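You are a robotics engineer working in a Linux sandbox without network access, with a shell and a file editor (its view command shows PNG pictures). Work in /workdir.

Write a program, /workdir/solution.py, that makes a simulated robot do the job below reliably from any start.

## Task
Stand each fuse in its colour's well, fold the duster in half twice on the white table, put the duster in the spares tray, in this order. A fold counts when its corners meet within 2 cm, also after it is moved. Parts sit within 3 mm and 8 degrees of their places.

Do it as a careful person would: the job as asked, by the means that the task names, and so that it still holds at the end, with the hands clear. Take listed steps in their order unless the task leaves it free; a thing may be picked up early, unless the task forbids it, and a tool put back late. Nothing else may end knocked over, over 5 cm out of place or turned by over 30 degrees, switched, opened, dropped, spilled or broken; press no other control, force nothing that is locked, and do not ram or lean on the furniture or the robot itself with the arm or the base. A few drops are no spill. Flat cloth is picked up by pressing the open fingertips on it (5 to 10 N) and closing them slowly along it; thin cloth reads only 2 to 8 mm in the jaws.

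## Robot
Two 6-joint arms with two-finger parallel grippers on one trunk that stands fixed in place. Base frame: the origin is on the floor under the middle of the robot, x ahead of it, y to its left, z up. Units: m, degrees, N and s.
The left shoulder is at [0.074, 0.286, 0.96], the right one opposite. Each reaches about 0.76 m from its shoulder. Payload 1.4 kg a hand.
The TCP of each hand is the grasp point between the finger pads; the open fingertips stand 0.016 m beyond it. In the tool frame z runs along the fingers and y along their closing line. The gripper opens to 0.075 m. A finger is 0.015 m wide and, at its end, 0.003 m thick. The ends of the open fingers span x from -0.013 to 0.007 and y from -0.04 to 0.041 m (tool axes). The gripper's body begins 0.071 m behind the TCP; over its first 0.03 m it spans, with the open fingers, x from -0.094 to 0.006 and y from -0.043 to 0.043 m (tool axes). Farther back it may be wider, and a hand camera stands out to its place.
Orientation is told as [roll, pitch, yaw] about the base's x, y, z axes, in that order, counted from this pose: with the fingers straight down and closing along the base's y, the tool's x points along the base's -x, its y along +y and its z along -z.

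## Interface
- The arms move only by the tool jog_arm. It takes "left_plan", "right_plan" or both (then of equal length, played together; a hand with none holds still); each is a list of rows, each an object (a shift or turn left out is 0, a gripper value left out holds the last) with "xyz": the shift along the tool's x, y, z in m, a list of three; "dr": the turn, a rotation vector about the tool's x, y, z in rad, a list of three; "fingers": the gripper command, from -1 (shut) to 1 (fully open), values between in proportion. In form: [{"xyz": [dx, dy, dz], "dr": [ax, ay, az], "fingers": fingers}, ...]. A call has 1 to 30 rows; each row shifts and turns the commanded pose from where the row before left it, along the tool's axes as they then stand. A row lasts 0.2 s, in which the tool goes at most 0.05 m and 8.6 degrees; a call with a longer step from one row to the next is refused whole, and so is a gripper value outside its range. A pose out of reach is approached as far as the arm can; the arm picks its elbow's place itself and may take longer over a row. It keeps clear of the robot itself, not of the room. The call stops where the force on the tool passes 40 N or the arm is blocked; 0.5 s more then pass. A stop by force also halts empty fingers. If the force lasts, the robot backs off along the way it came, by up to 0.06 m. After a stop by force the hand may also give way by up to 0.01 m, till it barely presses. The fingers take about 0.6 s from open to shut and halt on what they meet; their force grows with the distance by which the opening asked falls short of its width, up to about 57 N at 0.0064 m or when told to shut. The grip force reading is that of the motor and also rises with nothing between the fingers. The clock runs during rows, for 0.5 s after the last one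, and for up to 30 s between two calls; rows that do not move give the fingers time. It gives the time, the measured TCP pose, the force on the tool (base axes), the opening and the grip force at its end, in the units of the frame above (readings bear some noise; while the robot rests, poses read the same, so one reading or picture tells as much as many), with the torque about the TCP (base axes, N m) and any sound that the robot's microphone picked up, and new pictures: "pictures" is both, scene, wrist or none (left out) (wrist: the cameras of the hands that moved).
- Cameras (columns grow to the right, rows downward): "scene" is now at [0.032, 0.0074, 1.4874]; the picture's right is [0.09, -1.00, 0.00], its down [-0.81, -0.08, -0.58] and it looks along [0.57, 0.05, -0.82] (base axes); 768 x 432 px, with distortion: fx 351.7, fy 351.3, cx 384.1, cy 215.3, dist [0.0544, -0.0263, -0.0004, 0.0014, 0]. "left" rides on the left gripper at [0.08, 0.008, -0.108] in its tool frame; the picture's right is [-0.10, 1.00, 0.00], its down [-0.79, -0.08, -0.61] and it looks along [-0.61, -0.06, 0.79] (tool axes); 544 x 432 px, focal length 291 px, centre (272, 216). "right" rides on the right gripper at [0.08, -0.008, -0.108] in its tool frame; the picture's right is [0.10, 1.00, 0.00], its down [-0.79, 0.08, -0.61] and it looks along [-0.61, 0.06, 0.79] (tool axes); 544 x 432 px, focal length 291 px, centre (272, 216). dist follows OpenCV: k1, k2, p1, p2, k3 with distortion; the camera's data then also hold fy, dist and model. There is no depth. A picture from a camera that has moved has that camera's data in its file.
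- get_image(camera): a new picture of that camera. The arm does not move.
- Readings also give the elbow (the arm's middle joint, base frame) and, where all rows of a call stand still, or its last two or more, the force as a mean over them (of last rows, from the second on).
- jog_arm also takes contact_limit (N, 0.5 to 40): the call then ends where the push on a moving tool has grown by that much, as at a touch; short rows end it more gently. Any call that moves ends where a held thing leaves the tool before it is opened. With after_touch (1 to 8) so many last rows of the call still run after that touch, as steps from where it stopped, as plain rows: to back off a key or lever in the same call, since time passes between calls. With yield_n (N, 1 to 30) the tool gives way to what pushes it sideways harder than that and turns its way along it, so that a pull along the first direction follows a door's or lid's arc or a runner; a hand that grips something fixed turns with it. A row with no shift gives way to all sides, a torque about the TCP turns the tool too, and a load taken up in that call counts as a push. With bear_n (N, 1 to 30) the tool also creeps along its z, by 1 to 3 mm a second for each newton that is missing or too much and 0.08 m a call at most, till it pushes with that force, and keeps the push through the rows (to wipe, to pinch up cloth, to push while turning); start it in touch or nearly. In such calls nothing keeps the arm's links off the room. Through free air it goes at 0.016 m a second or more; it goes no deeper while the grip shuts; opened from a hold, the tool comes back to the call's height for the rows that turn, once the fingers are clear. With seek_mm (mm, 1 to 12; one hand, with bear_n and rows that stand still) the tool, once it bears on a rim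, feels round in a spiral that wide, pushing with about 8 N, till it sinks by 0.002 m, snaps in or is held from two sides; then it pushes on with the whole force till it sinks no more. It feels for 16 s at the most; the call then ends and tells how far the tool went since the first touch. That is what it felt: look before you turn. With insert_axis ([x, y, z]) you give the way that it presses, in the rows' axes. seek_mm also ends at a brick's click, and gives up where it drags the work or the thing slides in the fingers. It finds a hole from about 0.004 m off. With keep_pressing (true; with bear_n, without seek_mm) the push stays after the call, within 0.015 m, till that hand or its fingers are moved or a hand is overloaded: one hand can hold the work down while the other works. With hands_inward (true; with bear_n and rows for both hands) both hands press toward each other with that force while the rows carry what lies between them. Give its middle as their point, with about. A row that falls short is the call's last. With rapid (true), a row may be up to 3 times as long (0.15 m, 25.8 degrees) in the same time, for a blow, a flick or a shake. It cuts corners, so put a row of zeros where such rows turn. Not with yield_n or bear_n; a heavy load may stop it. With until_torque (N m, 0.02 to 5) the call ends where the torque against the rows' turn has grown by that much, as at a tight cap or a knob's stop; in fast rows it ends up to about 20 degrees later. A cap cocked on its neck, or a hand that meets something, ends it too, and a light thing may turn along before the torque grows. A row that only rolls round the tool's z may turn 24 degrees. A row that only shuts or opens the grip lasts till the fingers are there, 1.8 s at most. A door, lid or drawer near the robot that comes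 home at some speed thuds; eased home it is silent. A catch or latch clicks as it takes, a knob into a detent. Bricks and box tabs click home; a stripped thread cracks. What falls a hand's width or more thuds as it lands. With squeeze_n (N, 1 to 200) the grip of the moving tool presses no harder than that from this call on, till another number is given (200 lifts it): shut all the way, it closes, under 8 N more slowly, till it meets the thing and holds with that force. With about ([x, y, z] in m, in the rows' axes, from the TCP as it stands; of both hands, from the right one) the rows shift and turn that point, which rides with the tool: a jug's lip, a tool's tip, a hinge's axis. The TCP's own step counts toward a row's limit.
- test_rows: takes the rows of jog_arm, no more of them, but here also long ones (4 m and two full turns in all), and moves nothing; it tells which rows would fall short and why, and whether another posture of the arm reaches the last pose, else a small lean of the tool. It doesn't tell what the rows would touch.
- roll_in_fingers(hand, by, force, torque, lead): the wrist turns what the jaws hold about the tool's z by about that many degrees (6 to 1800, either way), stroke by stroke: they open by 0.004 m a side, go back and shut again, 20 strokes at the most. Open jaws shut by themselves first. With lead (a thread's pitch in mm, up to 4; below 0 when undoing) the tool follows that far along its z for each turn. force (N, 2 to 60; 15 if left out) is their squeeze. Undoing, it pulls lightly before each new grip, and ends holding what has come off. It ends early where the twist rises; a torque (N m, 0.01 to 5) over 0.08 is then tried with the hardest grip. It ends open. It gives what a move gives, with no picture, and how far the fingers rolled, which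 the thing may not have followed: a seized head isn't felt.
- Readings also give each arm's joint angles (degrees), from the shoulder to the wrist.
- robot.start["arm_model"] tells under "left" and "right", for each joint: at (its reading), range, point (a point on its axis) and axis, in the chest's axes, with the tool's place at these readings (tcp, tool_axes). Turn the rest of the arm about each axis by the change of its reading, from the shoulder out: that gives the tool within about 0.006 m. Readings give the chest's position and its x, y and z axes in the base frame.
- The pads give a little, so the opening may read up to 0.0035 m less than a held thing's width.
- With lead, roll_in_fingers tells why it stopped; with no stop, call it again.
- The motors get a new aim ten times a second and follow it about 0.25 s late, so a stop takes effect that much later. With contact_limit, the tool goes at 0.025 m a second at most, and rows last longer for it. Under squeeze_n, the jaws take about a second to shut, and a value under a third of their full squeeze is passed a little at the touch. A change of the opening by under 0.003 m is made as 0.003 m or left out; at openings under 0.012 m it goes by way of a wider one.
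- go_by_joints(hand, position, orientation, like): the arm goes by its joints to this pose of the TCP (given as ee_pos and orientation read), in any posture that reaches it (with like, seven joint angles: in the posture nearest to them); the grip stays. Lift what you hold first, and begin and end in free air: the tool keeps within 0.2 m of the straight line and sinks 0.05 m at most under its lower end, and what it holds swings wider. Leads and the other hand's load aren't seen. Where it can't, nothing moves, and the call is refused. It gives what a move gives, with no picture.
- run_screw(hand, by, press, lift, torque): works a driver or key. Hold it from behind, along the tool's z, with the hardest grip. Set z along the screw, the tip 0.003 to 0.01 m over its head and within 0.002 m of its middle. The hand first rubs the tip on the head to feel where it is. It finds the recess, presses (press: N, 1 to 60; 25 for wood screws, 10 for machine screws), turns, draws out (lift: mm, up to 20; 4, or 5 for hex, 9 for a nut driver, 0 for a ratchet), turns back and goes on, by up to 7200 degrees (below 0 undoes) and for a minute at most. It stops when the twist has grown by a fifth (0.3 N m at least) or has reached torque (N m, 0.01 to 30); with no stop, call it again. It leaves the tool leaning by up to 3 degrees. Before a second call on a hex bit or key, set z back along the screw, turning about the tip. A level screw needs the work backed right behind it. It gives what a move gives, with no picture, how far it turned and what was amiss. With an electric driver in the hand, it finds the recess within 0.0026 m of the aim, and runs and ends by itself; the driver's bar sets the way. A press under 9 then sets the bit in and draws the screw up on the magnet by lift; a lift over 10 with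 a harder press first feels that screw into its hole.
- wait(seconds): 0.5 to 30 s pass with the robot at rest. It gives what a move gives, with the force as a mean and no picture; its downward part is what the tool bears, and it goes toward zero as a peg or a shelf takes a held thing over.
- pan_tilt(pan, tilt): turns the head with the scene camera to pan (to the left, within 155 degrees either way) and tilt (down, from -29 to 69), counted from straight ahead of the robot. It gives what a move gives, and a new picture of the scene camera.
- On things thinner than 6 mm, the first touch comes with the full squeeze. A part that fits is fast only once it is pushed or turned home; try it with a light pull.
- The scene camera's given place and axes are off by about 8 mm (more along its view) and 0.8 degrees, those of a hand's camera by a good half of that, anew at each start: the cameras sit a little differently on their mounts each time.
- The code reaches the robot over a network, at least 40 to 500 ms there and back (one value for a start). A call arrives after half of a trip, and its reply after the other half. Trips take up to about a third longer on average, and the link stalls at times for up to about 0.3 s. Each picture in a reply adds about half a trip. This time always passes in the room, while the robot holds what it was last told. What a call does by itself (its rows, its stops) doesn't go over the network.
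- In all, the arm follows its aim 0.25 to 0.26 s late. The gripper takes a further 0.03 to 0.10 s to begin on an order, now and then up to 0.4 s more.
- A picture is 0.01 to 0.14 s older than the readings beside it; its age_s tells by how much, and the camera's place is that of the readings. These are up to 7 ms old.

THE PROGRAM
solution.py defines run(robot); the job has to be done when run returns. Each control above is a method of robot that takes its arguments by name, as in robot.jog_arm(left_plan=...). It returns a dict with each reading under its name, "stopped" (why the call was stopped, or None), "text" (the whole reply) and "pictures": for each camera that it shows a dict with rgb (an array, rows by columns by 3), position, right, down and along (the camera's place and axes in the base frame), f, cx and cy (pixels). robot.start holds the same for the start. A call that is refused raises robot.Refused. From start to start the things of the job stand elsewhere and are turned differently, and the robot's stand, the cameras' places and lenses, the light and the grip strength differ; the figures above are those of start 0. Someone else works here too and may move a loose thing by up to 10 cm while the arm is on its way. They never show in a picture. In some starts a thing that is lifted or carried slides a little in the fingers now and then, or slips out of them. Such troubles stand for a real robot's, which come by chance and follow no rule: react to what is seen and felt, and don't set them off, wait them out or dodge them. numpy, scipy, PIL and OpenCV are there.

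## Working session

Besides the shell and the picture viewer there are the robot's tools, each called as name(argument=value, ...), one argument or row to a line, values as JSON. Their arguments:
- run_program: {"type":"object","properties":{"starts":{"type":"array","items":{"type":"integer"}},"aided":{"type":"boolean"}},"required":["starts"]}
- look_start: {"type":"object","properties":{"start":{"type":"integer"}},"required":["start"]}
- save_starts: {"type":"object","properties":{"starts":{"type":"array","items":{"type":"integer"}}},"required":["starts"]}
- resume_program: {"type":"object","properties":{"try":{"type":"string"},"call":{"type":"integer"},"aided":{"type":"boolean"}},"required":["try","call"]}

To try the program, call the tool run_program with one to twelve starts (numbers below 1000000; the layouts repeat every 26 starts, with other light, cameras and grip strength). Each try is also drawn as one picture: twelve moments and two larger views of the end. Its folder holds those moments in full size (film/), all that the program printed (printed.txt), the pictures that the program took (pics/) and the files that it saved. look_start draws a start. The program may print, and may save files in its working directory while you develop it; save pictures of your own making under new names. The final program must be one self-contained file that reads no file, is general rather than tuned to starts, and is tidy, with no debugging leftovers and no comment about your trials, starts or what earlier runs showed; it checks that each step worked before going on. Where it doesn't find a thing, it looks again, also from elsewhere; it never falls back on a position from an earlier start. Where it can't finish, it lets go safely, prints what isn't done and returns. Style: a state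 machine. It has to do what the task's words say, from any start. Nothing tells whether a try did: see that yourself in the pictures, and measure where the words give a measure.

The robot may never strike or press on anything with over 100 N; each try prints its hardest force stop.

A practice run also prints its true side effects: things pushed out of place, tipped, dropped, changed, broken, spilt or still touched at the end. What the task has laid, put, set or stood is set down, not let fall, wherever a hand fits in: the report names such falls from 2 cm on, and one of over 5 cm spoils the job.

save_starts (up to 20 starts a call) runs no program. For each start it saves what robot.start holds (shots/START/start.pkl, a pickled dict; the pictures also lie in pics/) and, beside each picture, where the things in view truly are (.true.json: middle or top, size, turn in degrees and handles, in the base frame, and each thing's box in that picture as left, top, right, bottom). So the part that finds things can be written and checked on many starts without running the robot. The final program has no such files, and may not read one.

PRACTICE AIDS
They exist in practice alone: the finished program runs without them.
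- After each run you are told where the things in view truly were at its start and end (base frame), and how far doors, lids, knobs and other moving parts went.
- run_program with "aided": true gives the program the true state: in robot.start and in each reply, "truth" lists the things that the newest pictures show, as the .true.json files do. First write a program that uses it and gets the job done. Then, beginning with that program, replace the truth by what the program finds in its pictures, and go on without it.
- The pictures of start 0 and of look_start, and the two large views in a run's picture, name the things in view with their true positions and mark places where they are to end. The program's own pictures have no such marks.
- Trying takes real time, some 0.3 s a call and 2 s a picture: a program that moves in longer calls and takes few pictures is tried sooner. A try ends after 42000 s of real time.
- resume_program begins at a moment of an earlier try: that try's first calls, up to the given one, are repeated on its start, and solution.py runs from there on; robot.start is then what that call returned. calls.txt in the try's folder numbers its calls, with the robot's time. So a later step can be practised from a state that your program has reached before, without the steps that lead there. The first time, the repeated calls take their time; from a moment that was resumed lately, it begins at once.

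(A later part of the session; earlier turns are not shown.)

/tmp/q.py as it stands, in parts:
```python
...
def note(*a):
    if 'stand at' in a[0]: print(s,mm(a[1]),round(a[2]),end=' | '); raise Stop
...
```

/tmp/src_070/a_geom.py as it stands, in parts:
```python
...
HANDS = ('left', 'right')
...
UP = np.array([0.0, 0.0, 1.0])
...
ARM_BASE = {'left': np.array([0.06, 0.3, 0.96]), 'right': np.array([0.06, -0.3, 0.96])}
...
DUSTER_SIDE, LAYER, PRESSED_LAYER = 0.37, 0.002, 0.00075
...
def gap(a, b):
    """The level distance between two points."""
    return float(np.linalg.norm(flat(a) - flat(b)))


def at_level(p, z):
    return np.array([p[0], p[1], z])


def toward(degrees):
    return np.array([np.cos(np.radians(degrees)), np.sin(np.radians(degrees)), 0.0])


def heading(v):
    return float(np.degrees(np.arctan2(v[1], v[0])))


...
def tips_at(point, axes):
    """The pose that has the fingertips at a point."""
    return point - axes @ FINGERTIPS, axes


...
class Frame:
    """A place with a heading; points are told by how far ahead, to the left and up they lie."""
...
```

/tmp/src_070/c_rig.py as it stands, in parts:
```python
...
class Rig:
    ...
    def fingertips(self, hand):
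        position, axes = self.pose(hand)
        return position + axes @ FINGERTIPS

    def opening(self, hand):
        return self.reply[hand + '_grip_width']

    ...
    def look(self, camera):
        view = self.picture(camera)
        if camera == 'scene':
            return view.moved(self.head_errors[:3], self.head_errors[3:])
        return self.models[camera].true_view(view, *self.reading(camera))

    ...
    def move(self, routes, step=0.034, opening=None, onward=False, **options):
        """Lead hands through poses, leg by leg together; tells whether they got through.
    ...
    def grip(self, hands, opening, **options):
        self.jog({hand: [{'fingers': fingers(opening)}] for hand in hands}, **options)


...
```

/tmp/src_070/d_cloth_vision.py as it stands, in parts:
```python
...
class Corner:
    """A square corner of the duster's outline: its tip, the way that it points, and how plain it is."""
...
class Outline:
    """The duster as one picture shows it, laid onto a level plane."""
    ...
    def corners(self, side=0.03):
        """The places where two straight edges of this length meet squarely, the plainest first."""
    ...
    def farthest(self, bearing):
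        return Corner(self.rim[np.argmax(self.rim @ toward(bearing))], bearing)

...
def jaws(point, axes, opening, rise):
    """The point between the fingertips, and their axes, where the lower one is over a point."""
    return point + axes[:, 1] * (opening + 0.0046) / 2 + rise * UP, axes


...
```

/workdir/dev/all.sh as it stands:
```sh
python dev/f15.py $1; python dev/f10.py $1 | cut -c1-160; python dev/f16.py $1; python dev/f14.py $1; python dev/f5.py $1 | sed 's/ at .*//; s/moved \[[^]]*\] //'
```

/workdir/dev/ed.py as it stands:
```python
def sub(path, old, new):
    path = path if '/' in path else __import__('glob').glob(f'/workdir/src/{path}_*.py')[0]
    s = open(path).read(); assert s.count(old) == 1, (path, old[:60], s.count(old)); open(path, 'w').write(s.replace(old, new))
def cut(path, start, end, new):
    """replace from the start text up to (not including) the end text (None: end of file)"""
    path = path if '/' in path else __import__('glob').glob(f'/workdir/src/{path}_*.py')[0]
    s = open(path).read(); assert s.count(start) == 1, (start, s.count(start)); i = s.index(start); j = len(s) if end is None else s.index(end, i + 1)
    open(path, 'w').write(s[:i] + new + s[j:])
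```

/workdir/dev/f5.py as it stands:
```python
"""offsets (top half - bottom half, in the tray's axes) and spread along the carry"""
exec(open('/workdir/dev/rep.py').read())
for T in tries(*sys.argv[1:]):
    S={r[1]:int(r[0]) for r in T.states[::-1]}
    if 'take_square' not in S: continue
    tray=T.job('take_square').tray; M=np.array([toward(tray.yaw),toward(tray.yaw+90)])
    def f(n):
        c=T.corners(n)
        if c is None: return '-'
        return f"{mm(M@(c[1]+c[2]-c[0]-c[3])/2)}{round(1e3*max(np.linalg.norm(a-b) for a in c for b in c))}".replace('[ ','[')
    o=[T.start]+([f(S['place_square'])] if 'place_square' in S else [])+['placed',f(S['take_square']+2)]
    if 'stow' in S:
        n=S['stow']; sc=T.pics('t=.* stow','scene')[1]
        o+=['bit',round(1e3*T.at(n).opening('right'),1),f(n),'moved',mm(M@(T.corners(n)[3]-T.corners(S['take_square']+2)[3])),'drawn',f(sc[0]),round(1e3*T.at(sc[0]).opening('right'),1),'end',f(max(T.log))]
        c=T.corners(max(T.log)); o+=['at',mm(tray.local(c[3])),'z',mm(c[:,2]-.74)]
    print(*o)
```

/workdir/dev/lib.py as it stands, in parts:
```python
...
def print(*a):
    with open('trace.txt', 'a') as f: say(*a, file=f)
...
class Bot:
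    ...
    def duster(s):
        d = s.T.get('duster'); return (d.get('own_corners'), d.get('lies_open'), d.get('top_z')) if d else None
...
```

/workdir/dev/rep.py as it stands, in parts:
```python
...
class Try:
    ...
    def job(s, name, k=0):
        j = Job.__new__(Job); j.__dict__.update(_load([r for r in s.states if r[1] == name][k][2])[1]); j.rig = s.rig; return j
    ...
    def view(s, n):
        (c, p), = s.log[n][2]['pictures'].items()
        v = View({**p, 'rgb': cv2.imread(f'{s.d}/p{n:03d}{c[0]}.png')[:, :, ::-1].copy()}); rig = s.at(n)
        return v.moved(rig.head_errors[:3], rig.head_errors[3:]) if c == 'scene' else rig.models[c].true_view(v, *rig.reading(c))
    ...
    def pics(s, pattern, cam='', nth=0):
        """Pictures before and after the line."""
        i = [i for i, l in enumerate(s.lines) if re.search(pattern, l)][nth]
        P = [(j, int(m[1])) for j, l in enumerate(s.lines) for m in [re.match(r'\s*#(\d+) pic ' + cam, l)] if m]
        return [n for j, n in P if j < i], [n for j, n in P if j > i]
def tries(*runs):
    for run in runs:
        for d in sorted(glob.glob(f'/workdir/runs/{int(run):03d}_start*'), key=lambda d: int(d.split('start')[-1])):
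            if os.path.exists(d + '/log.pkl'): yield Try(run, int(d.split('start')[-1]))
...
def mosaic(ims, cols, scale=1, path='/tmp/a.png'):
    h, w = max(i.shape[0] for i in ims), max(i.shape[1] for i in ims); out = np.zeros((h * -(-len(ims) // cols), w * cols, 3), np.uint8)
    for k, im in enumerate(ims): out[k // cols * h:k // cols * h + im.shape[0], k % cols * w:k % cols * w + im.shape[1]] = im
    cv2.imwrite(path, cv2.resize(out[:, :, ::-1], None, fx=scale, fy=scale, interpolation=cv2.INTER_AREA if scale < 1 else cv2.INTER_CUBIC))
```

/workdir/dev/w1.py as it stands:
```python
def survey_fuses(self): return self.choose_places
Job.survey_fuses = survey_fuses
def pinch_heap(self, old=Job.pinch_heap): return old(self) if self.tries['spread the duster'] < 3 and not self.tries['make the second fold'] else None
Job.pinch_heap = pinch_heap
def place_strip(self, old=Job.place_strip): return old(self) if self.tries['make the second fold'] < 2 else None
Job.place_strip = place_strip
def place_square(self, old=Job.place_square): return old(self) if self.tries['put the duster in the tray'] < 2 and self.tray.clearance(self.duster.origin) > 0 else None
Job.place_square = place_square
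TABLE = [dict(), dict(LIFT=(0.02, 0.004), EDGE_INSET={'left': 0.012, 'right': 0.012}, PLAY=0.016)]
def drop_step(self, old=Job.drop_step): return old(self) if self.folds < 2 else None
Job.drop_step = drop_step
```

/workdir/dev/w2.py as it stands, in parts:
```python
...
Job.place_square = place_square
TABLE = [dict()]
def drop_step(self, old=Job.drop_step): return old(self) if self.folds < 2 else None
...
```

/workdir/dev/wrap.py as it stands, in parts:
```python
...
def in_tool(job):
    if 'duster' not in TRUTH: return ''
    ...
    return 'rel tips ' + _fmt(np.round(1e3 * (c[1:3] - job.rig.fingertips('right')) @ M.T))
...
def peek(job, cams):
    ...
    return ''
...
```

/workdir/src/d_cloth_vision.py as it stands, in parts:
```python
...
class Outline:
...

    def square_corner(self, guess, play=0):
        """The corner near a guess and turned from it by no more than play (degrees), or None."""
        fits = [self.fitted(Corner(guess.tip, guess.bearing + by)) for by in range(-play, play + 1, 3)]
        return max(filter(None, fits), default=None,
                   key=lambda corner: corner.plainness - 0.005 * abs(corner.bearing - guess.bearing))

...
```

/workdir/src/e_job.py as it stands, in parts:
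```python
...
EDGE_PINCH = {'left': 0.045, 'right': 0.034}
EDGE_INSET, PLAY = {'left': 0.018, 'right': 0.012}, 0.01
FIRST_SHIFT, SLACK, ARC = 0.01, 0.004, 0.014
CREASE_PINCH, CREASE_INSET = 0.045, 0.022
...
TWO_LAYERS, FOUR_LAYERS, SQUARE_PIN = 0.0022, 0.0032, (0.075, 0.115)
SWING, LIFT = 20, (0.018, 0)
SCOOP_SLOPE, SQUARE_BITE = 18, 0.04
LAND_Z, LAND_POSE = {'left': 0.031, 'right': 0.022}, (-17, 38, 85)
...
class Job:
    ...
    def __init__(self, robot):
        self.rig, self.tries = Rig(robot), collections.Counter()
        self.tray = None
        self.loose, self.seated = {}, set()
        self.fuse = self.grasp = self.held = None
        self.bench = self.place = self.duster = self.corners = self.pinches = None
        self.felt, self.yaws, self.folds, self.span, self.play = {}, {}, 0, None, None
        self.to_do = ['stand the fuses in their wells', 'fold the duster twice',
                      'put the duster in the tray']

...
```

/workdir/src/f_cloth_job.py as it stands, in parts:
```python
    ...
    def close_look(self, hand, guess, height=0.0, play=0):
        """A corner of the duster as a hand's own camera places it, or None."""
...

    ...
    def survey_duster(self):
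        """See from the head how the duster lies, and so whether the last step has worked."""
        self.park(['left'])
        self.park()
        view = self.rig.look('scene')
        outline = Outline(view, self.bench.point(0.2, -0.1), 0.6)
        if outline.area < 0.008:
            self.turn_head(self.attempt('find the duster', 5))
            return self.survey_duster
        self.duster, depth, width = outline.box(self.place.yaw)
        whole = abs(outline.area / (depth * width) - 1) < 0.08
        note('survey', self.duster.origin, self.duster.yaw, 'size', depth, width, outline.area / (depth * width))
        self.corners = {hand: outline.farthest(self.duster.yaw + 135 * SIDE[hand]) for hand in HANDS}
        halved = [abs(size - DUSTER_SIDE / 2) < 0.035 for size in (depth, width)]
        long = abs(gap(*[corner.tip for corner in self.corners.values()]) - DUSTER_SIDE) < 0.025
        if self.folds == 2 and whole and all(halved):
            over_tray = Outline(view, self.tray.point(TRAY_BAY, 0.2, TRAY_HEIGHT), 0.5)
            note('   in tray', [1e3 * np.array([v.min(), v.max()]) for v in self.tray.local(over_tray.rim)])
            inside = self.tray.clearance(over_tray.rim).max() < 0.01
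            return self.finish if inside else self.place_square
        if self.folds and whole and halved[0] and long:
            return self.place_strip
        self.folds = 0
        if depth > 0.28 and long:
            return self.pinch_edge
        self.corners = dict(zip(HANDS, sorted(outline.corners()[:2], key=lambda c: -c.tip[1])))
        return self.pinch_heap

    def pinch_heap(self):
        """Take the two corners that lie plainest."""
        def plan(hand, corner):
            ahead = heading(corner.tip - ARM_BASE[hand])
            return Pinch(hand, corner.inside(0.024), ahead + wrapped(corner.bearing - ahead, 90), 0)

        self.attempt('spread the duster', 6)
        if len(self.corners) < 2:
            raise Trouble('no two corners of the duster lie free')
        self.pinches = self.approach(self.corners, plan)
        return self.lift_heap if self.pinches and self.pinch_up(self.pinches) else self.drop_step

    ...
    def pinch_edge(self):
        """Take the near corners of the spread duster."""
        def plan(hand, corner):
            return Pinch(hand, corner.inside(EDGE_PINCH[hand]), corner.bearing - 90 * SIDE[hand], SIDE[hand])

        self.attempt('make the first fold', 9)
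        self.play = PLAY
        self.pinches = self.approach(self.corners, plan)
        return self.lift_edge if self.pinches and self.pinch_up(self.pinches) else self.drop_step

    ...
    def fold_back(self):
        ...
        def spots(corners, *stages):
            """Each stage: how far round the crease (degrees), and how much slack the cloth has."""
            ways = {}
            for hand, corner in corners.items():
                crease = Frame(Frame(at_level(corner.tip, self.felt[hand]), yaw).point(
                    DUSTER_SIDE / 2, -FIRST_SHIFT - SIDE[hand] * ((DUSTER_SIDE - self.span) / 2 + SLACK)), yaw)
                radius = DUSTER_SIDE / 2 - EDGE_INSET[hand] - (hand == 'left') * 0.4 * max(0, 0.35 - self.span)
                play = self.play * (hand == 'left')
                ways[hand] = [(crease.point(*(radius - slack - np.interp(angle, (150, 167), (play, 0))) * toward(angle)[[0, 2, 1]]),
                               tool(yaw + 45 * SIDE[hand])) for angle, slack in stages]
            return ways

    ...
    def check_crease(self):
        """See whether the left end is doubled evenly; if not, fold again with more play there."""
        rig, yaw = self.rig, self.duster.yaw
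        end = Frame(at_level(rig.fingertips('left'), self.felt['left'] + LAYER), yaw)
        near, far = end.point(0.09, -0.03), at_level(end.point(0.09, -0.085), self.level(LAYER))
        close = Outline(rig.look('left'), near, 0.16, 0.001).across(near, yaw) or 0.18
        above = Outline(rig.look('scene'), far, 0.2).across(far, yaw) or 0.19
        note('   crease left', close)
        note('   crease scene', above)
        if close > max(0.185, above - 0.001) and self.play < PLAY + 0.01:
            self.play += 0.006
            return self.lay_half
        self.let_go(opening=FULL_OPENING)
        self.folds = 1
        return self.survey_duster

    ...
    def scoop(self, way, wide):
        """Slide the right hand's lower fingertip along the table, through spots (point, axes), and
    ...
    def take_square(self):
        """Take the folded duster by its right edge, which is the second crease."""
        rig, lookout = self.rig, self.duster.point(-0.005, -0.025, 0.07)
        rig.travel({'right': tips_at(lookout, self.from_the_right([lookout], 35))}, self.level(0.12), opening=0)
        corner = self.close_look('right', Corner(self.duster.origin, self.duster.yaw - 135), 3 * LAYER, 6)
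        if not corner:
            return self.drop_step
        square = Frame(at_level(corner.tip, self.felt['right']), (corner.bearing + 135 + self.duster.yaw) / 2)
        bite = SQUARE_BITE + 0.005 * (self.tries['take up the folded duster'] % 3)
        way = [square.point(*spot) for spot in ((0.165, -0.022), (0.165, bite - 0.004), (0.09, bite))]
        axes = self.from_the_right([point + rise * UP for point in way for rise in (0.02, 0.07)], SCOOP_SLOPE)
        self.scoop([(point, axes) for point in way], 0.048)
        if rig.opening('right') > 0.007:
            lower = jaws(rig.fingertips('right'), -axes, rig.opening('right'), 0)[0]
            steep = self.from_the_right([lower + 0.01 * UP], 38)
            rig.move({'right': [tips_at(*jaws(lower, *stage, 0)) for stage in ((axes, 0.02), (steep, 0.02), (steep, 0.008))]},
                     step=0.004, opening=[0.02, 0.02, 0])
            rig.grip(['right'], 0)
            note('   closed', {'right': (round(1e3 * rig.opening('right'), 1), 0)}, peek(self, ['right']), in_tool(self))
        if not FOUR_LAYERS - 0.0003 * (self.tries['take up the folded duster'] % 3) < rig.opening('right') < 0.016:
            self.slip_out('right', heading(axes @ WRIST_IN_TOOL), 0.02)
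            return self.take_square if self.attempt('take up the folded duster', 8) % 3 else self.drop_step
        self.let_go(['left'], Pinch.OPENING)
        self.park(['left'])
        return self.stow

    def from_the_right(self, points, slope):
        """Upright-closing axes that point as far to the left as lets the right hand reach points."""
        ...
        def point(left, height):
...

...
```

```bash
cd /workdir && sh dev/all.sh 074; cat dev/rep.py; cat dev/build.py
```

```text
 0-3        | 1-2     |start k| widths L M R| close above| L tip-c3   | c0-tip      | R tip-c2    | c1-tip     | span top
-18  -8   4 |   3  -3 | 814 2 | 201 200 195 | 193 187 |  21 -18  20 |  -1  -1   2 |  21  10  24 |   3   0  13 | 344 19
-14  -5   7 |   2   4 | 810 2 | 193 195 188 | 194 183 |  24 -22  22 |   5  12  18 |  18  12  23 |  -1   5  13 | 339 20
 -5   4   3 |   2   8 | 807 0 | 190 192 192 | 178 187 |  39 -14  16 |  -3  11  18 |  25  17  26 |  -5   2  16 | 342 11
 -3   2   3 |   4   3 | 844 1 | 191 189 190 | 183 187 |  12 -15  20 |  27   9  18 |   3  14  20 |  19  -1  11 | 341 12
 -3   2   7 |   5   4 | 843 2 | 188 188 189 | 180 188 |  30 -24  21 |   5  17  19 |  16   8  23 |   6   8  12 | 341 13
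 -3   3   9 |   3   5 | 811 0 | 187 187 186 | 177 185 |  16  -9  18 |  17   6  15 |  14  13  26 |   6  -2   6 | 347 10
 -3   5   5 |   2  10 | 809 0 | 188 188 188 | 179 185 |  28 -23   8 |   9  15  19 |  21  32  21 |   1  -4  16 | 323 12
  0   2   3 |   6   3 | 841 0 | 186 188 190 | 177 186 |  28 -20  12 |   4  12  18 |  10  11  20 |  10  -1  12 | 341 14
  3  -4   5 |   5   4 | 812 0 | 187 188 189 | 177 184 |  22 -10  25 |  21   0  19 |  16  13  24 |   3  -3  13 | 350 15
  5   6   3 |   3   5 | 850 0 | 186 187 187 | 176 184 |   7 -14  18 |  32   7  24 |   7  11  21 |  12  -4  10 | 349 15
  6   9  19 |  -3  16 | 846 0 | 191 190 187 | 175 189 |   3  -9  17 |  31   7  26 |  15  23  18 |  12   1  24 | 333 20
 33   6   3 |  36   8 | 851 0 | 208 208 207 | 180 208 |  78  -7  23 |  -5   5  17 |  60  20  18 | -11  -3  15 | 344 15
807 L 7.3 raised z 11/ 1 d(11 9 10) | z 37/29 d(3 16 8) | z 42/38 d(11 13 4) | end z 33/36 d(9 6 -3) ['2.6'] fold_over ['23']
809 L 6.7 raised z 12/ 1 d(0 9 11) | z 19/ 1 d(-6 11 18) | z 34/24 d(12 -7 10) | end z 31/33 d(8 -5 -2) ['2.6'] fold_over ['17']
810 L 4.7 raised z 16/ 8 d(7 6 8) | z 28/19 d(4 8 9) | z 33/26 d(9 6 7) | end z 35/35 d(5 3 0) ['2.6'] fold_over ['19']
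811 L 6.5 raised z  9/ 1 d(4 6 8) | z 27/19 d(1 9 8) | z 26/20 d(6 8 6) | end z 31/30 d(0 4 1) ['2.5'] fold_over ['16']
812 L 6.5 raised z  9/ 2 d(6 3 7) | z 23/14 d(1 3 9) | z 31/21 d(12 -12 10) | end z 31/31 d(4 -3 0) ['2.5'] fold_over ['15']
814 L 6.1 raised z  6/ 1 d(11 0 5) | z 24/ 1 d(-4 8 23) | z 30/19 d(18 -22 11) | end z 31/32 d(11 -13 -1) ['2.9'] fold_over ['26']
841 L 7.6 raised z 17/ 8 d(6 7 9) | z 24/15 d(4 9 9) | z 30/25 d(9 6 5) | end z 32/33 d(3 5 -1) ['2.6'] fold_over ['7']
843 L 6.4 raised z 16/ 8 d(6 7 8) | z 37/29 d(4 10 8) | z 34/28 d(8 7 6) | end z 36/36 d(5 5 0) ['2.5'] fold_over ['6']
844 L 6.6 raised z 21/12 d(9 10 9) | z 31/24 d(7 12 7) | z 39/35 d(12 13 4) | end z 32/34 d(9 5 -2) ['2.4'] fold_over ['17']
846 L 6.5 raised z 17/10 d(-2 16 7) | z 25/25 d(-1 16 0) | z 28/32 d(2 9 -4) | end z 25/23 d(-2 10 2) ['2.5'] fold_over ['15']
850 L 4.6 raised z 11/ 1 d(3 6 10) | z 14/ 2 d(-1 7 12) | z 31/22 d(9 -10 9) | end z 27/27 d(4 -4 0) ['2.4'] fold_over ['9']
851 L 7.2 raised z 21/ 3 d(39 13 18) | z 31/14 d(36 16 17) | z 27/22 d(42 9 5) | end z 30/26 d(40 8 4) ['1.8'] drop_step ['374']
851 L 7.4 raised z 15/ 1 d(40 11 14) | z 31/ 9 d(35 20 22) | z 24/21 d(42 7 3) | end z 31/25 d(40 9 6) ['1.8'] drop_step ['375']
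start | offset  | raised c2-flat| drawn| tip-flat    | c1-tip      | c2-tip      | fin     spread
  807 |  -1   0 |  31 -16   1 |  26 |  50  25  21 | -21 -25  12 | -30 -31  15 |   8  11  23
  809 |  -6  12 |  32 -10   1 |  26 |  52  23  19 | -25 -13  12 | -33  -8  14 |  -9   0  17
  810 |  -3   0 |  15  -5   9 |  19 |  46  26  23 | -26 -20  12 | -31 -23  12 |  -8  10  19
  811 | -10   7 |  18  -6   1 |  17 |  42  23  18 | -23 -20  13 | -23 -24  12 |  11  -6  16
  812 |  -6   7 |  22  -8   2 |  20 |  48  22  15 | -28 -19  16 | -32 -16  16 |   2   5  15
  814 |   1   0 |  23  -5   1 |  21 |  46  24  23 | -16 -21   8 | -27  -8   9 |  -2  -7  26
  841 | -13   6 |  17  -5   8 |  21 |  49  26  19 | -28 -18  13 | -32 -23  14 |   3   2  7
  843 |  -8  -5 |  16  -5   8 |  20 |  49  25  26 | -26 -18  10 | -32 -23  10 |   0  -4  6
  844 | -17  11 |  21 -12  12 |  24 |  49  25  22 | -23 -19  10 | -31 -24  12 |  -9   3  17
  846 | -13  11 |  22  -6  10 |  22 |  47  23  13 | -23 -14  12 | -22 -23  10 |   0   9  15
  850 | -10  11 |  26  -9   1 |  21 |  45  24  16 | -24 -14  11 | -28 -10  11 |  -1   3  9
[ -8   5  22  -8   5  22  48  24  20 -24 -18  12 -29 -19  12   0   2  15]
[5 6 5 3 4 3 3 1 4 3 3 2 4 7 2 6 6 6]
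start c | bot-stack | tip-bot    | inset  | top-tip | slid   | fin    | 0-3    | 1-2    | z spread
  843 0 |   3  -2 |  39 -40  23 |  33  31 | -53  59 | -13  22 |   0  -4 |  -4   1 |   0  -3 |  6  6
  841 0 |   6  -8 |  29 -29  10 |  30  17 | -30  34 |  -4   2 |   3   2 |   0   1 |   1   1 | 14  7
  846 0 |   7 -25 |  22 -19  13 |  31  11 | -28  27 |  -6  -1 |   0   9 |   6   4 |  -6  -3 |  8 15
  811 0 |   3  -6 |  33 -30  24 |  18  13 | -22  26 |  -1   1 |  12  -5 |  -4   3 |  -3  -4 |  5 16
  844 0 |  11 -14 |  22 -24  20 |  28  12 | -39  42 |  -9  15 |  -9   3 |  -3   2 |   3 -14 |  6 17
  810 0 |  10   2 |  31 -40  21 |  33  20 | -40  53 |  -1   2 |  -8  10 | -16  -4 |   0   2 |  3 19
  807 0 | -10  -9 |  45 -34  23 |  30  27 | -41  44 |  -3   0 |   7  11 |  -2   1 |   0 -21 |  4 23
  850 1 |   2 -14 |  28 -23  19 |  28  -3 | -30  26 |  -2  -1 |  -1   3 |   0   3 |   2   7 |  8  9
  812 1 |   0  -8 |  34 -27  19 |  27   1 | -34  31 |  -2  -1 |   2   5 |   1  -4 |   3   5 | 15 15
  809 1 |  -1 -15 |  37 -24  23 |  32   1 | -56  39 | -10  15 |  -9   0 |  -3   4 |   2 -10 | 11 17
  814 1 |   2  -7 |  35 -37  23 |  30  17 | -47  44 |  -9  14 |  -2  -7 | -19  -7 |   5  20 | 10 26
mean [  4  -9  32 -31  19  29  19 -36  41  -5   6   1   4  -3   1  -1  -6   7  15]
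sd   [ 6  8  8  7  5  5  7 10 12  4  8  7  6  6  2  3  8  3  6]
mean [  1 -11  34 -28  21  29   4 -42  35  -6   7  -2   0  -5  -1   3   6  11  17]
sd   [ 1  4  3  6  2  2  8 10  7  4  8  4  5  8  5  1 11  3  6]
807 [6 12]23 placed [3 15]28 bit 6.5 [3 15]28 drawn [7 12]29 6.5 end [9 17]34
809 [-9 -1]17 placed [-10   0]17 bit 10.0 [-9  4]20 drawn [-11  19]26 10.0 end [-10  20]26
810 [-9 10]19 placed [-8 11]19 bit 3.4 [-8 10]19 drawn [-6  7]13 3.4 end [-6  8]13
811 [12 -4]16 placed [12 -4]15 bit 6.8 [11 -3]15 drawn [7 3]10 6.8 end [8 3]10
812 [1 5]15 placed [3 4]15 bit 4.0 [2 5]14 drawn [0 1]9 4.0 end [0 1]9
814 [-2 -7]26 placed [-2 -6]25
841 [3 3]7 placed [5 6]10 bit 6.3 [5 6]10 drawn [3 3]8 5.9 end [3 3]8
843 [0 -4]6 placed [1 2]6 bit 6.9 [1 2]6 drawn [0 0]5 6.7 end [1 2]5
844 [-9  2]17 placed [-10   3]17 bit 6.6 [-10   3]17 drawn [-14  11]25 4.8 end [-13   8]23
846 [0 9]15 placed [1 9]15 bit 6.5 [0 10]16 drawn [-4  3]9 6.3 end [-4  4]8
850 [-1  3]9 placed [-1  4]10 bit 6.4 [-1  4]10 drawn [-1  3]7 6.4 end [-1  3]8
"""Offline access to a try: T = Try(run, start); T.view(n), T.corners(n), T.tips(hand, n), T.job(state)"""
import glob, re, pickle, sys, os
src = ''.join(open(f).read() for f in sorted(glob.glob('/workdir/src/[a-y]_*.py'))) + open('/workdir/dev/wrap.py').read()
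exec(src, globals())
def note(*a): pass
class Try:
    def __init__(s, run, start):
        s.d = f'/workdir/runs/{int(run):03d}_start{start}'; s.start = start; s.run = run
        s.log = pickle.load(open(s.d + '/log.pkl', 'rb')); s.trace = open(s.d + '/trace.txt').read(); s.lines = s.trace.split('\n')
        s.states = [l.split() for l in open(s.d + '/states.txt')]
        s.rig = Rig.__new__(Rig); s.rig.__dict__.update(_load(s.states[-1][2])[2])
    def job(s, name, k=0):
        j = Job.__new__(Job); j.__dict__.update(_load([r for r in s.states if r[1] == name][k][2])[1]); j.rig = s.rig; return j
    def at(s, n):
        r = {}
        for k in range(max(1, n - 6), n + 1): r.update(s.log.get(k, (0, 0, {}))[2])
        s.rig.reply = r; return s.rig
    def view(s, n):
        (c, p), = s.log[n][2]['pictures'].items()
        v = View({**p, 'rgb': cv2.imread(f'{s.d}/p{n:03d}{c[0]}.png')[:, :, ::-1].copy()}); rig = s.at(n)
        return v.moved(rig.head_errors[:3], rig.head_errors[3:]) if c == 'scene' else rig.models[c].true_view(v, *rig.reading(c))
    def corners(s, n):
        for k in range(n, 0, -1):
            for t in s.log.get(k, (0, 0, {}))[2].get('truth') or []:
                if t['name'] == 'duster': return np.array(t['own_corners'])
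    def pics(s, pattern, cam='', nth=0):
        """Pictures before and after the line."""
        i = [i for i, l in enumerate(s.lines) if re.search(pattern, l)][nth]
        P = [(j, int(m[1])) for j, l in enumerate(s.lines) for m in [re.match(r'\s*#(\d+) pic ' + cam, l)] if m]
        return [n for j, n in P if j < i], [n for j, n in P if j > i]
def tries(*runs):
    for run in runs:
        for d in sorted(glob.glob(f'/workdir/runs/{int(run):03d}_start*'), key=lambda d: int(d.split('start')[-1])):
            if os.path.exists(d + '/log.pkl'): yield Try(run, int(d.split('start')[-1]))
mm = lambda v: np.round(1e3 * np.asarray(v, float)).astype(int)
def mosaic(ims, cols, scale=1, path='/tmp/a.png'):
    h, w = max(i.shape[0] for i in ims), max(i.shape[1] for i in ims); out = np.zeros((h * -(-len(ims) // cols), w * cols, 3), np.uint8)
    for k, im in enumerate(ims): out[k // cols * h:k // cols * h + im.shape[0], k % cols * w:k % cols * w + im.shape[1]] = im
    cv2.imwrite(path, cv2.resize(out[:, :, ::-1], None, fx=scale, fy=scale, interpolation=cv2.INTER_AREA if scale < 1 else cv2.INTER_CUBIC))
"""build.py [final] | [resume=RUN:CALL] [start=state] [stop=state] [extra=file]"""
import sys,glob,re,ast,pickle
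opt=dict((a.split('=',1)+[''])[:2] for a in sys.argv[1:])
parts=[open(f).read() for f in sorted(glob.glob('/workdir/src/[a-y]_*.py'))]
src=''.join(parts)
if 'final' in opt:
    src+=open('/workdir/src/z_main.py').read()
    drop=set()
    for n in ast.walk(ast.parse(src)):
        if isinstance(n,ast.Expr) and isinstance(n.value,ast.Call) and getattr(n.value.func,'id','')=='note': drop|=set(range(n.lineno,n.end_lineno+1))
    src=''.join(l for i,l in enumerate(src.splitlines(True),1) if i not in drop)
else:
    if 'extra' in opt: src+=''.join('\n'+open('/workdir/dev/'+f+'.py').read() for f in opt['extra'].split(','))
    blobs={}
    for item in filter(None,opt.get('resume','').split(',')):
        r,c=item.split(':'); d=(glob.glob(f'/workdir/runs/{r}') or glob.glob(f'/workdir/runs/{r}*'))[0]
        rows=[l.split() for l in open(d+'/states.txt')]
        row=[x for x in rows if (x[0]==c or x[1]==c)][-1 if c.isdigit() else 0]; call=int(row[0])
        L=pickle.load(open(d+'/log.pkl','rb')); call=max([k for k in L if k<=call and 'clock' in L[k][2]] or [call]); key=L[call][2]['clock'] if call in L else float(row[3])
        blobs[key]=(call,row[2]); print('resume',d[9:],'call',call,row[1])
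    src+=open('/workdir/dev/wrap.py').read()+f"\nRESUME={blobs!r}\nSTART_STATE={opt.get('start')!r}\nSTOP_STATE={opt.get('stop')!r}\nVARIANT={opt.get('v')!r}\n"
compile(src,'solution.py','exec'); open('/workdir/solution.py','w').write(src); print(len(src.splitlines()),'lines')
```

```bash
cd /workdir && cp -r src /tmp/src_074 && cat dev/ed.py dev/at.py && grep -n "take_square" -A6 runs/074_start814/trace.txt | head -30; grep -n "survey\|pinch_\|corner\|body" runs/07[0-3]_start799/trace.txt | cut -c1-220 | head -40
```

```text
def sub(path, old, new):
    path = path if '/' in path else __import__('glob').glob(f'/workdir/src/{path}_*.py')[0]
    s = open(path).read(); assert s.count(old) == 1, (path, old[:60], s.count(old)); open(path, 'w').write(s.replace(old, new))
def cut(path, start, end, new):
    """replace from the start text up to (not including) the end text (None: end of file)"""
    path = path if '/' in path else __import__('glob').glob(f'/workdir/src/{path}_*.py')[0]
    s = open(path).read(); assert s.count(start) == 1, (start, s.count(start)); i = s.index(start); j = len(s) if end is None else s.index(end, i + 1)
    open(path, 'w').write(s[:i] + new + s[j:])
"""at.py RUN 'regex' offsets(comma, in pictures before(-)/after(+) the line) cols scale crop starts..."""
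import sys,re,cv2,numpy as np
run,pat,offs,cols,scale,crop,*starts=sys.argv[1:]; cols=int(cols); scale=float(scale); ims=[]
nth=0
if '@' in pat: pat,nth=pat.split('@'); nth=int(nth)
for s in starts:
    d=f'/workdir/runs/{int(run):03d}_start{s}'; L=open(d+'/trace.txt').read().split('\n')
    hits=[i for i,l in enumerate(L) if re.search(pat,l)]
    if len(hits)<=(nth if nth>=0 else -nth-1): continue
    i=hits[nth]; pics=[(j,*re.match(r'\s*#(\d+) pic (\w)',l).groups()) for j,l in enumerate(L) if re.match(r'\s*#\d+ pic',l)]
    for o in map(int,offs.split(',')):
        c=[p for p in pics if p[0]<i] if o<0 else [p for p in pics if p[0]>i]
        try: _,n,cam=c[o if o<0 else o-1]
        except IndexError: continue
        im=cv2.imread(f'{d}/p{int(n):03d}{cam}.png')
        if crop!='-': x0,y0,x1,y1=map(int,crop.split(',')); im=im[y0:y1,x0:x1]
        if cam!='s': im=im[::-1,::-1]
        im=cv2.resize(im,None,fx=scale,fy=scale,interpolation=cv2.INTER_CUBIC if scale>1 else cv2.INTER_AREA); cv2.putText(im,f'{s}:{n}{cam}',(2,12),0,0.45,(255,0,0),1); ims.append(im)
h,w=max(i.shape[0] for i in ims),max(i.shape[1] for i in ims); out=np.zeros((h*-(-len(ims)//cols),w*cols,3),np.uint8)
for k,im in enumerate(ims): out[k//cols*h:k//cols*h+im.shape[0],k%cols*w:k%cols*w+im.shape[1]]=im
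cv2.imwrite('/tmp/a.png',out); print(out.shape)
234:#174 t=320 take_square
235-   by 60
236-TRUTH [[343 264 1] [351 274 4] [352 253 9] [360 275 1]] top 34 | 0-3 [-19 -6 0] 1-2 [4 21 -5] 2-3 [-13 -19 8] spread 25
237-  #176 pic right
238-TRUTH [[343 264 1] [351 273 4] [352 253 9] [360 275 1]] top 34 | 0-3 [-19 -6 0] 1-2 [4 20 -5] 2-3 [-13 -19 8] spread 25
239-  corner right None
240-#176 t=325 drop_step
19:#30 t=58 survey_fuses
22:#30 t=58 survey_duster
25:survey [0.4443 0.0798 0.739] 9.372 size 0.1995 0.1773 1.073
26:#31 t=58 pinch_heap
28:  corner left ([581.1 309.5 739], [-11 5 0], 0, 0.7546)
30:  corner right ([460.3 87.2 739], [-8 4 0], 9, 0.7071)
48:#46 t=99 survey_duster
50:survey [0.3045 0.0171 0.739] 1.728 size 0.3726 0.3657 0.9353
51:#49 t=108 pinch_heap
52:  #51 ! right hand out of reach, approached as far as the arm can: row 4 (row 4: the arm would meet the robot's body; short by 0.021 m and 2.0 degrees)
54:  corner left ([654.4 389.7 743.9], [-19 4 0], 6, 0.7779)
56:  corner right None
58:#55 t=121 survey_duster
60:survey [0.3044 0.0172 0.739] 1.728 size 0.3727 0.3656 0.9352
61:#58 t=131 pinch_heap
62:  #60 ! right hand out of reach, approached as far as the arm can: row 1 (row 1: the arm would meet the robot's body; short by 0.011 m and 6.0 degrees)
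64:  corner left ([653.1 394.2 743.9], [-18 9 0], 6, 0.8575)
66:  corner right None
68:#64 t=145 survey_duster
69:  #66 ! right hand out of reach, approached as far as the arm can: row 4 (row 4: the arm would meet the robot's body; short by 0.03 m and 4.0 degrees)
71:survey [0.3449 0.0454 0.739] 1.743 size 0.3315 0.3385 1.013
72:#67 t=151 pinch_edge
74:  corner left ([286.3 380.1 743.9], [-6 -1 0], 0, 0.9571)
76:  corner right ([471.6 9.5 740.1], [30 -48 0], 18, 0.281)
85:#78 t=175 survey_duster
87:survey [0.313 0.0157 0.739] 3.428 size 0.3678 0.3655 0.9394
88:#81 t=184 pinch_heap
```

```bash
cd /workdir && ls -d runs/*799 && python - <<'E'
exec(open('/workdir/dev/rep.py').read())
T=Try(74,814); U=Try(int(glob.glob('runs/07*799')[0][5:8]),799)
print(U.lines[25:52])
ims=[T.view(176).rgb]+[U.view(n).rgb for n in [int(m[1]) for l in U.lines[20:60] for m in [re.match(r'\s*#(\d+) pic s',l)] if m][:2]]+[U.view(55).rgb]
mosaic(ims,2,0.7)
j=T.job('take_square'); print(j.duster.origin,j.duster.yaw,j.tray.origin,j.tray.yaw)
E
```

```text
runs/073_start799
['#31 t=58 pinch_heap', '  #33 pic left', '  corner left ([581.1 309.5 739], [-11 5 0], 0, 0.7546)', '  #34 pic right', '  corner right ([460.3 87.2 739], [-8 4 0], 9, 0.7071)', 'TRUTH [[407 265 1] [388 136 28] [448 76 1] [573 298 1]] top 78 | 0-3 [-167 -27 0] 1-2 [-58 62 27] 2-3 [-133 -218 0] spread 255', 'TRUTH [[407 265 1] [388 136 28] [448 76 1] [572 301 1]] top 78 | 0-3 [-166 -30 0] 1-2 [-58 62 27] 2-3 [-132 -221 0] spread 257', '   arrive {left: [0.5104 -0.5517 -5.6678], right: [-0.8616 -1.8171 -5.2633]} ([-0 -0.1 0.1], [0.4 -0 0])', 'TRUTH [[407 265 1] [388 136 28] [448 76 1] [572 302 1]] top 77 | 0-3 [-166 -31 0] 1-2 [-58 62 27] 2-3 [-132 -222 0] spread 258', '   arrive {left: [-1.6502 -1.1971 -3.268], right: [-0.7224 -0.009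 -1.909]} ([-0.1 -0.3 -0], [-0 -0.1 -0.1])', 'TRUTH [[407 265 1] [388 136 28] [448 76 1] [572 302 0]] top 77 | 0-3 [-166 -31 1] 1-2 [-58 62 27] 2-3 [-132 -222 1] spread 258', '   pressed {left: ([-2.8 -1.7 3.8], 11.3), right: ([-4.5 -3.3 0.5], 11.1)}', '   pressed {left: ([-3.2 -1.1 5], 4.8), right: ([-4.7 -3.7 1.2], 11)}', 'TRUTH [[407 264 1] [388 136 28] [447 81 20] [565 276 0]] top 74 | 0-3 [-158 -6 1] 1-2 [-57 57 8] 2-3 [-125 -191 20] spread 229', '   closed {left: (2.3, 8, [-2 -1 0]), right: (2.3, 24, [-6 2 -0])}', '#40 t=81 lift_heap', 'TRUTH [[407 264 1] [387 136 27] [448 80 37] [569 278 23]] top 75 | 0-3 [-162 -8 -22] 1-2 [-59 58 -10] 2-3 [-128 -194 14] spread 232', 'TRUTH [[415 255 1] [373 133 18] [453 32 182] [442 315 148]] top 182 | 0-3 [-29 -59 -147] 1-2 [-76 104 -164] 2-3 [1 -283 34] spread 290', '#42 t=86 spread', 'TRUTH [[244 366 60] [249 20 92] [296 6 417] [294 343 385]] top 417 | 0-3 [-49 25 -325] 1-2 [-46 16 -325] 2-3 [-10 -337 32] spread 510', 'TRUTH [[272 379 2] [383 52 2] [621 14 58] [611 349 21]] top 58 | 0-3 [-338 42 -19] 1-2 [-237 46 -56] 2-3 [-2 -335 37] spread 508', 'TRUTH [[272 379 2] [383 52 2] [660 16 2] [646 374 6]] top 18 | 0-3 [-374 18 -4] 1-2 [-276 46 0] 2-3 [1 -358 -4] spread 531', '#46 t=99 survey_duster', '  #49 pic scene', 'survey [0.3045 0.0171 0.739] 1.728 size 0.3726 0.3657 0.9353', '#49 t=108 pinch_heap', "  #51 ! right hand out of reach, approached as far as the arm can: row 4 (row 4: the arm would meet the robot's body; short by 0.021 m and 2.0 degrees)"]Traceback (most recent call last):
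  File "<stdin>", line 4, in <module>
  File "<string>", line 19, in view
ValueError: not enough values to unpack (expected 1, got 0)
```

View /tmp/a.png

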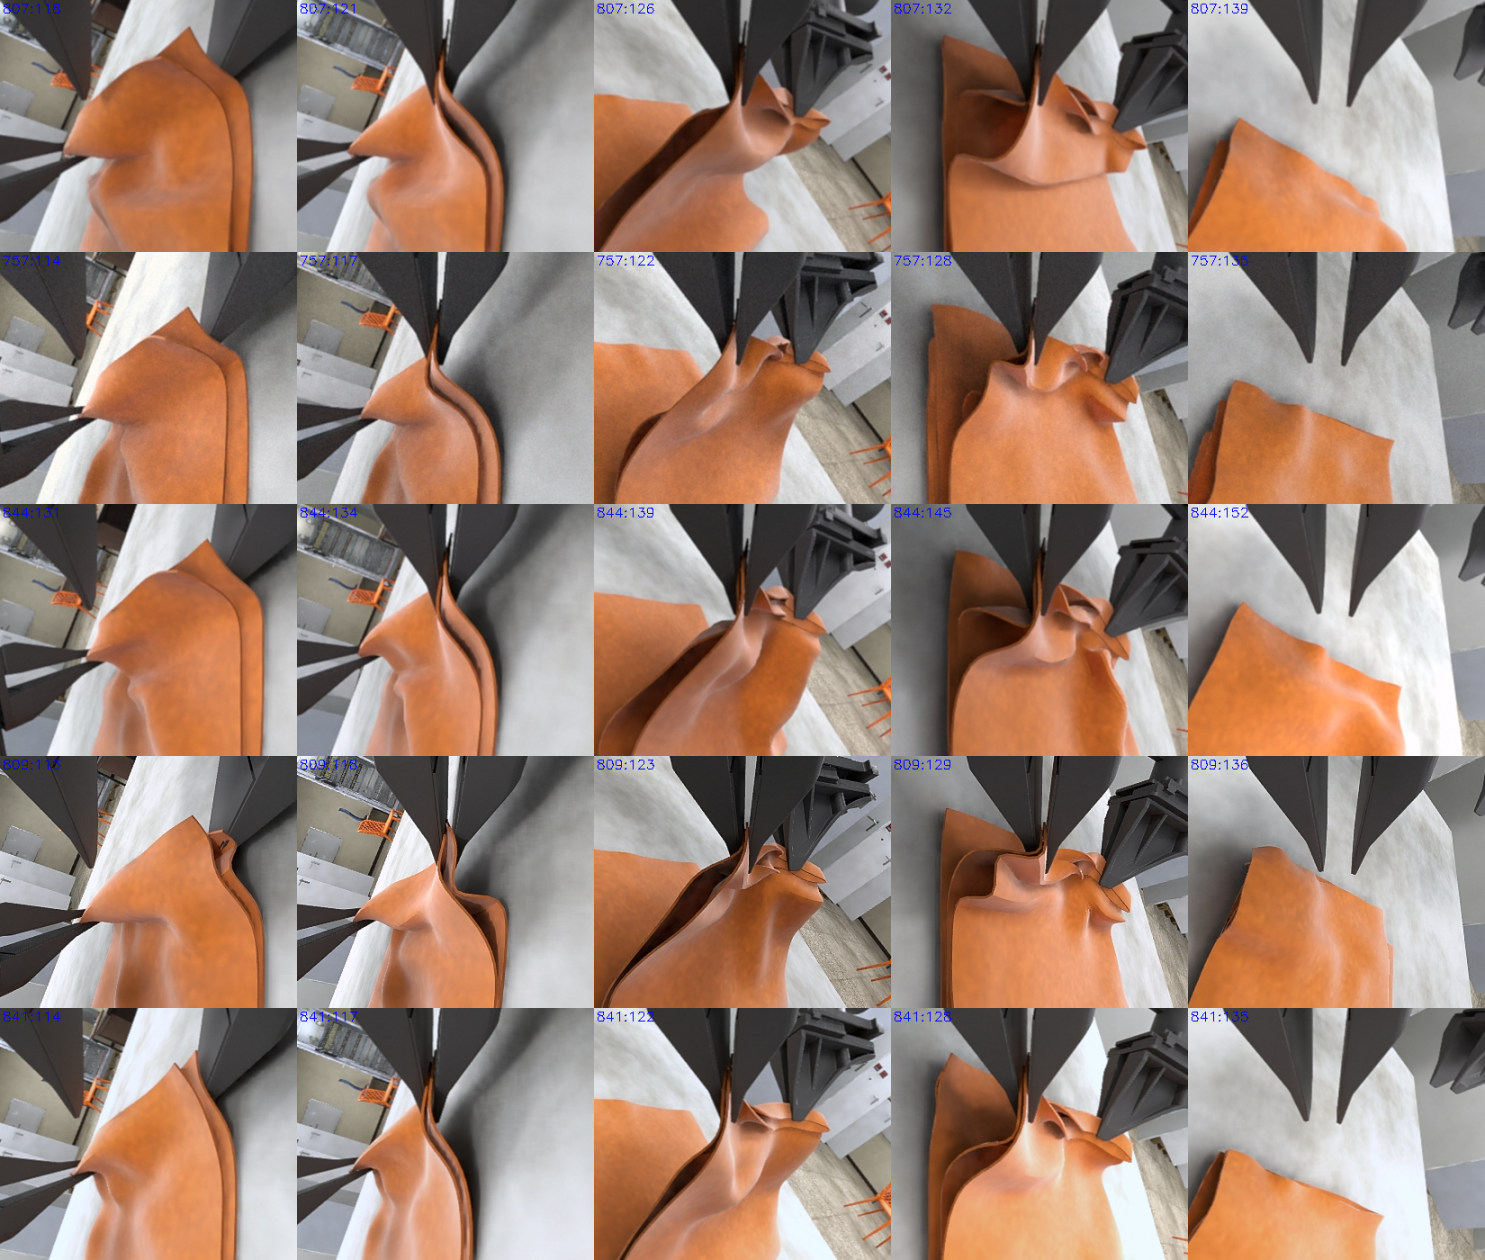

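```bash
cd /workdir && rm /tmp/a.png; python - <<'E'
exec(open('/workdir/dev/rep.py').read())
T=Try(74,814); U=Try(73,799)
ims=[T.view(176).rgb,T.view(T.pics('place_square','s')[0][-1]).rgb,U.view(49).rgb,U.view(U.pics('pinch_heap','s')[0][-1]).rgb]
mosaic(ims,2,0.6)
j=T.job('take_square'); print(j.duster.origin,j.duster.yaw,j.tray.origin,j.tray.yaw)
E
```

```text
[0.3896 0.0987 0.7402] 15.138158326353931 [ 0.4237 -0.2111  0.7624] 15.138158326353931
```

View /tmp/a.png

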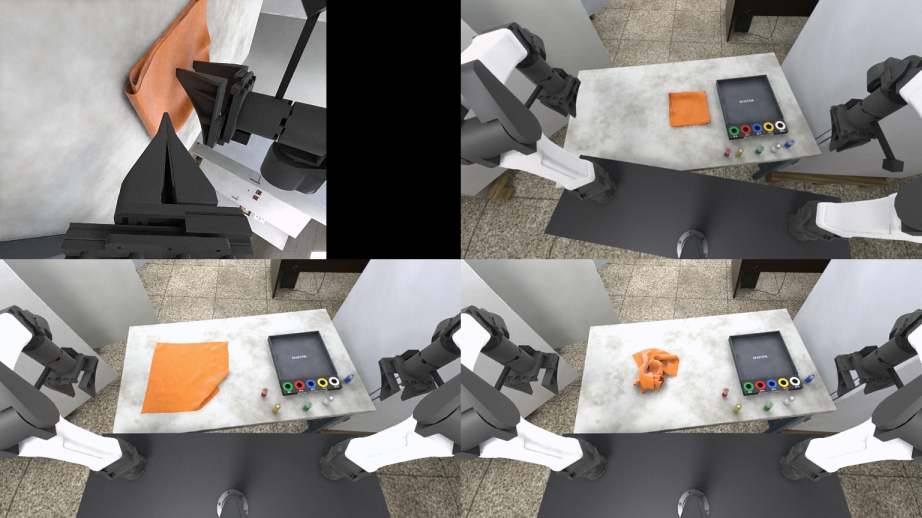

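```bash
cd /workdir && PYTHONPATH=dev python - <<'E'
from ed import *
sub('e',"EDGE_INSET, PLAY = {'left': 0.018, 'right': 0.012}, 0.01","EDGE_INSET, PLAY = {'left': 0.016, 'right': 0.01}, 0.012")
sub('e',"FIRST_SHIFT, SLACK, ARC = 0.01, 0.004, 0.014","FIRST_SHIFT, SLACK, ARC = 0.013, 0.004, 0.014")
sub('e',"SWING, LIFT = 20, (0.018, 0)","SWING, LIFT = 20, (0.024, 0.004)")
sub('e',"SCOOP_SLOPE, SQUARE_BITE = 18, 0.04","SCOOP_SLOPE, SQUARE_BITE, OVERRUN = 18, 0.036, 0.011")
sub('e',"self.folds, self.span, self.play = {}, {}, 0, None, None","self.folds, self.span, self.refolds = {}, {}, 0, None, []")
sub('f',"        self.play = PLAY\n","        self.refolds = []\n")
sub('f',"""                radius = DUSTER_SIDE / 2 - EDGE_INSET[hand] - (hand == 'left') * 0.4 * max(0, 0.35 - self.span)
                play = self.play * (hand == 'left')
""","""                radius = DUSTER_SIDE / 2 - EDGE_INSET[hand] - (hand == 'left') * (sum(self.refolds) + 0.4 * max(0, 0.35 - self.span))
                play = PLAY * (hand == 'left')
""")
sub('f',"""        if close > max(0.185, above - 0.001) and self.play < PLAY + 0.01:
            self.play += 0.006
            return self.lay_half
""","""        uneven = close > max(0.185, above - 0.001)
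        if (uneven or above > 0.196) and len(self.refolds) < 3:
            self.refolds.append(0.007 * uneven)
            return self.lay_half
""")
sub('f',"""        self.corners = dict(zip(HANDS, sorted(outline.corners()[:2], key=lambda c: -c.tip[1])))
        return self.pinch_heap
""","""        self.corners = outline.plainest_pair()
        return self.pinch_heap
""")
sub('f',"if len(self.corners) < 2:","if not self.corners:")
sub('d',"""    def square_corner(self""",'''    def plainest_pair(self):
        """The two plainest corners that may share an edge and that the hands get at, or None."""
        pairs = [dict(zip(HANDS, sorted(pair, key=lambda corner: -corner.tip[1])))
                 for pair in itertools.combinations(self.corners(), 2)
                 if gap(pair[0].tip, pair[1].tip) < DUSTER_SIDE + 0.03]
        pairs = [pair for pair in pairs
                 if all(abs(heading(pair[hand].tip - ARM_BASE[hand])) < 62 for hand in HANDS)]
        return max(pairs, default=None, key=lambda pair: np.prod([c.plainness for c in pair.values()]))

    def square_corner(self''')
sub('f',"if self.folds and whole and halved[0] and long:","if self.folds and whole and abs(depth - DUSTER_SIDE / 2) < 0.016 and long:")
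cut('f',"        corner = self.close_look('right', Corner(self.duster.origin, self.duster.yaw - 135), 3 * LAYER, 6)","        if not FOUR_LAYERS",
"""        guess = Corner(at_level(self.duster.origin, self.felt['right'] + 3 * LAYER), self.duster.yaw - 135)
        outline = Outline(rig.look('right'), guess.tip, 0.12, 0.001)
        if outline.area < 0.004:
            return self.drop_step
        corner = outline.square_corner(guess, 6) or outline.farthest(guess.bearing)
        note('  corner', 'right', np.round(1e3 * corner.tip, 1), np.round(1e3 * (corner.tip - guess.tip)), corner.bearing - guess.bearing, corner.plainness)
        square = Frame(at_level(corner.tip, self.felt['right']), (corner.bearing + 135 + self.duster.yaw) / 2)
        bite = SQUARE_BITE + 0.005 * (self.tries['take up the folded duster'] % 3)
        way = [square.point(*spot) for spot in ((0.165, -0.022), (0.165, bite), (0.09, bite + OVERRUN), (0.09, bite))]
        axes = self.from_the_right([point + rise * UP for point in way for rise in (0.02, 0.07)], SCOOP_SLOPE)
        self.scoop([(point, axes) for point in way], 0.048)
        if rig.opening('right') > 0.0074:
            lower = jaws(rig.fingertips('right'), -axes, rig.opening('right'), 0)[0]
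            back = lower + 0.012 * toward(square.yaw - 90)
            rig.move({'right': [tips_at(*jaws(point, axes, width, 0)) for point, width in ((lower, 0.024), (back, 0.024), (back, 0.008))]},
                     step=0.004, opening=[0.024, 0.024, 0])
            rig.grip(['right'], 0)
            note('   closed', {'right': (round(1e3 * rig.opening('right'), 1), 0)}, peek(self, ['right']), in_tool(self))
""")
sub('/workdir/dev/w1.py',"TABLE = [dict(), dict(LIFT=(0.02, 0.004), EDGE_INSET={'left': 0.012, 'right': 0.012}, PLAY=0.016)]","TABLE = [dict()]")
E
grep -n "play" dev/f15.py; python dev/build.py extra=w1 && V=0 python dev/mock.py 3 c | tail -3; python -c "
print([26*33+l for l in (1,3,4,5,6,8,9,11,12,14,18,19)])"
```

```text
2006 lines
The job is done.
time 4.833601236343384
[859, 861, 862, 863, 864, 866, 867, 869, 870, 872, 876, 877]
```

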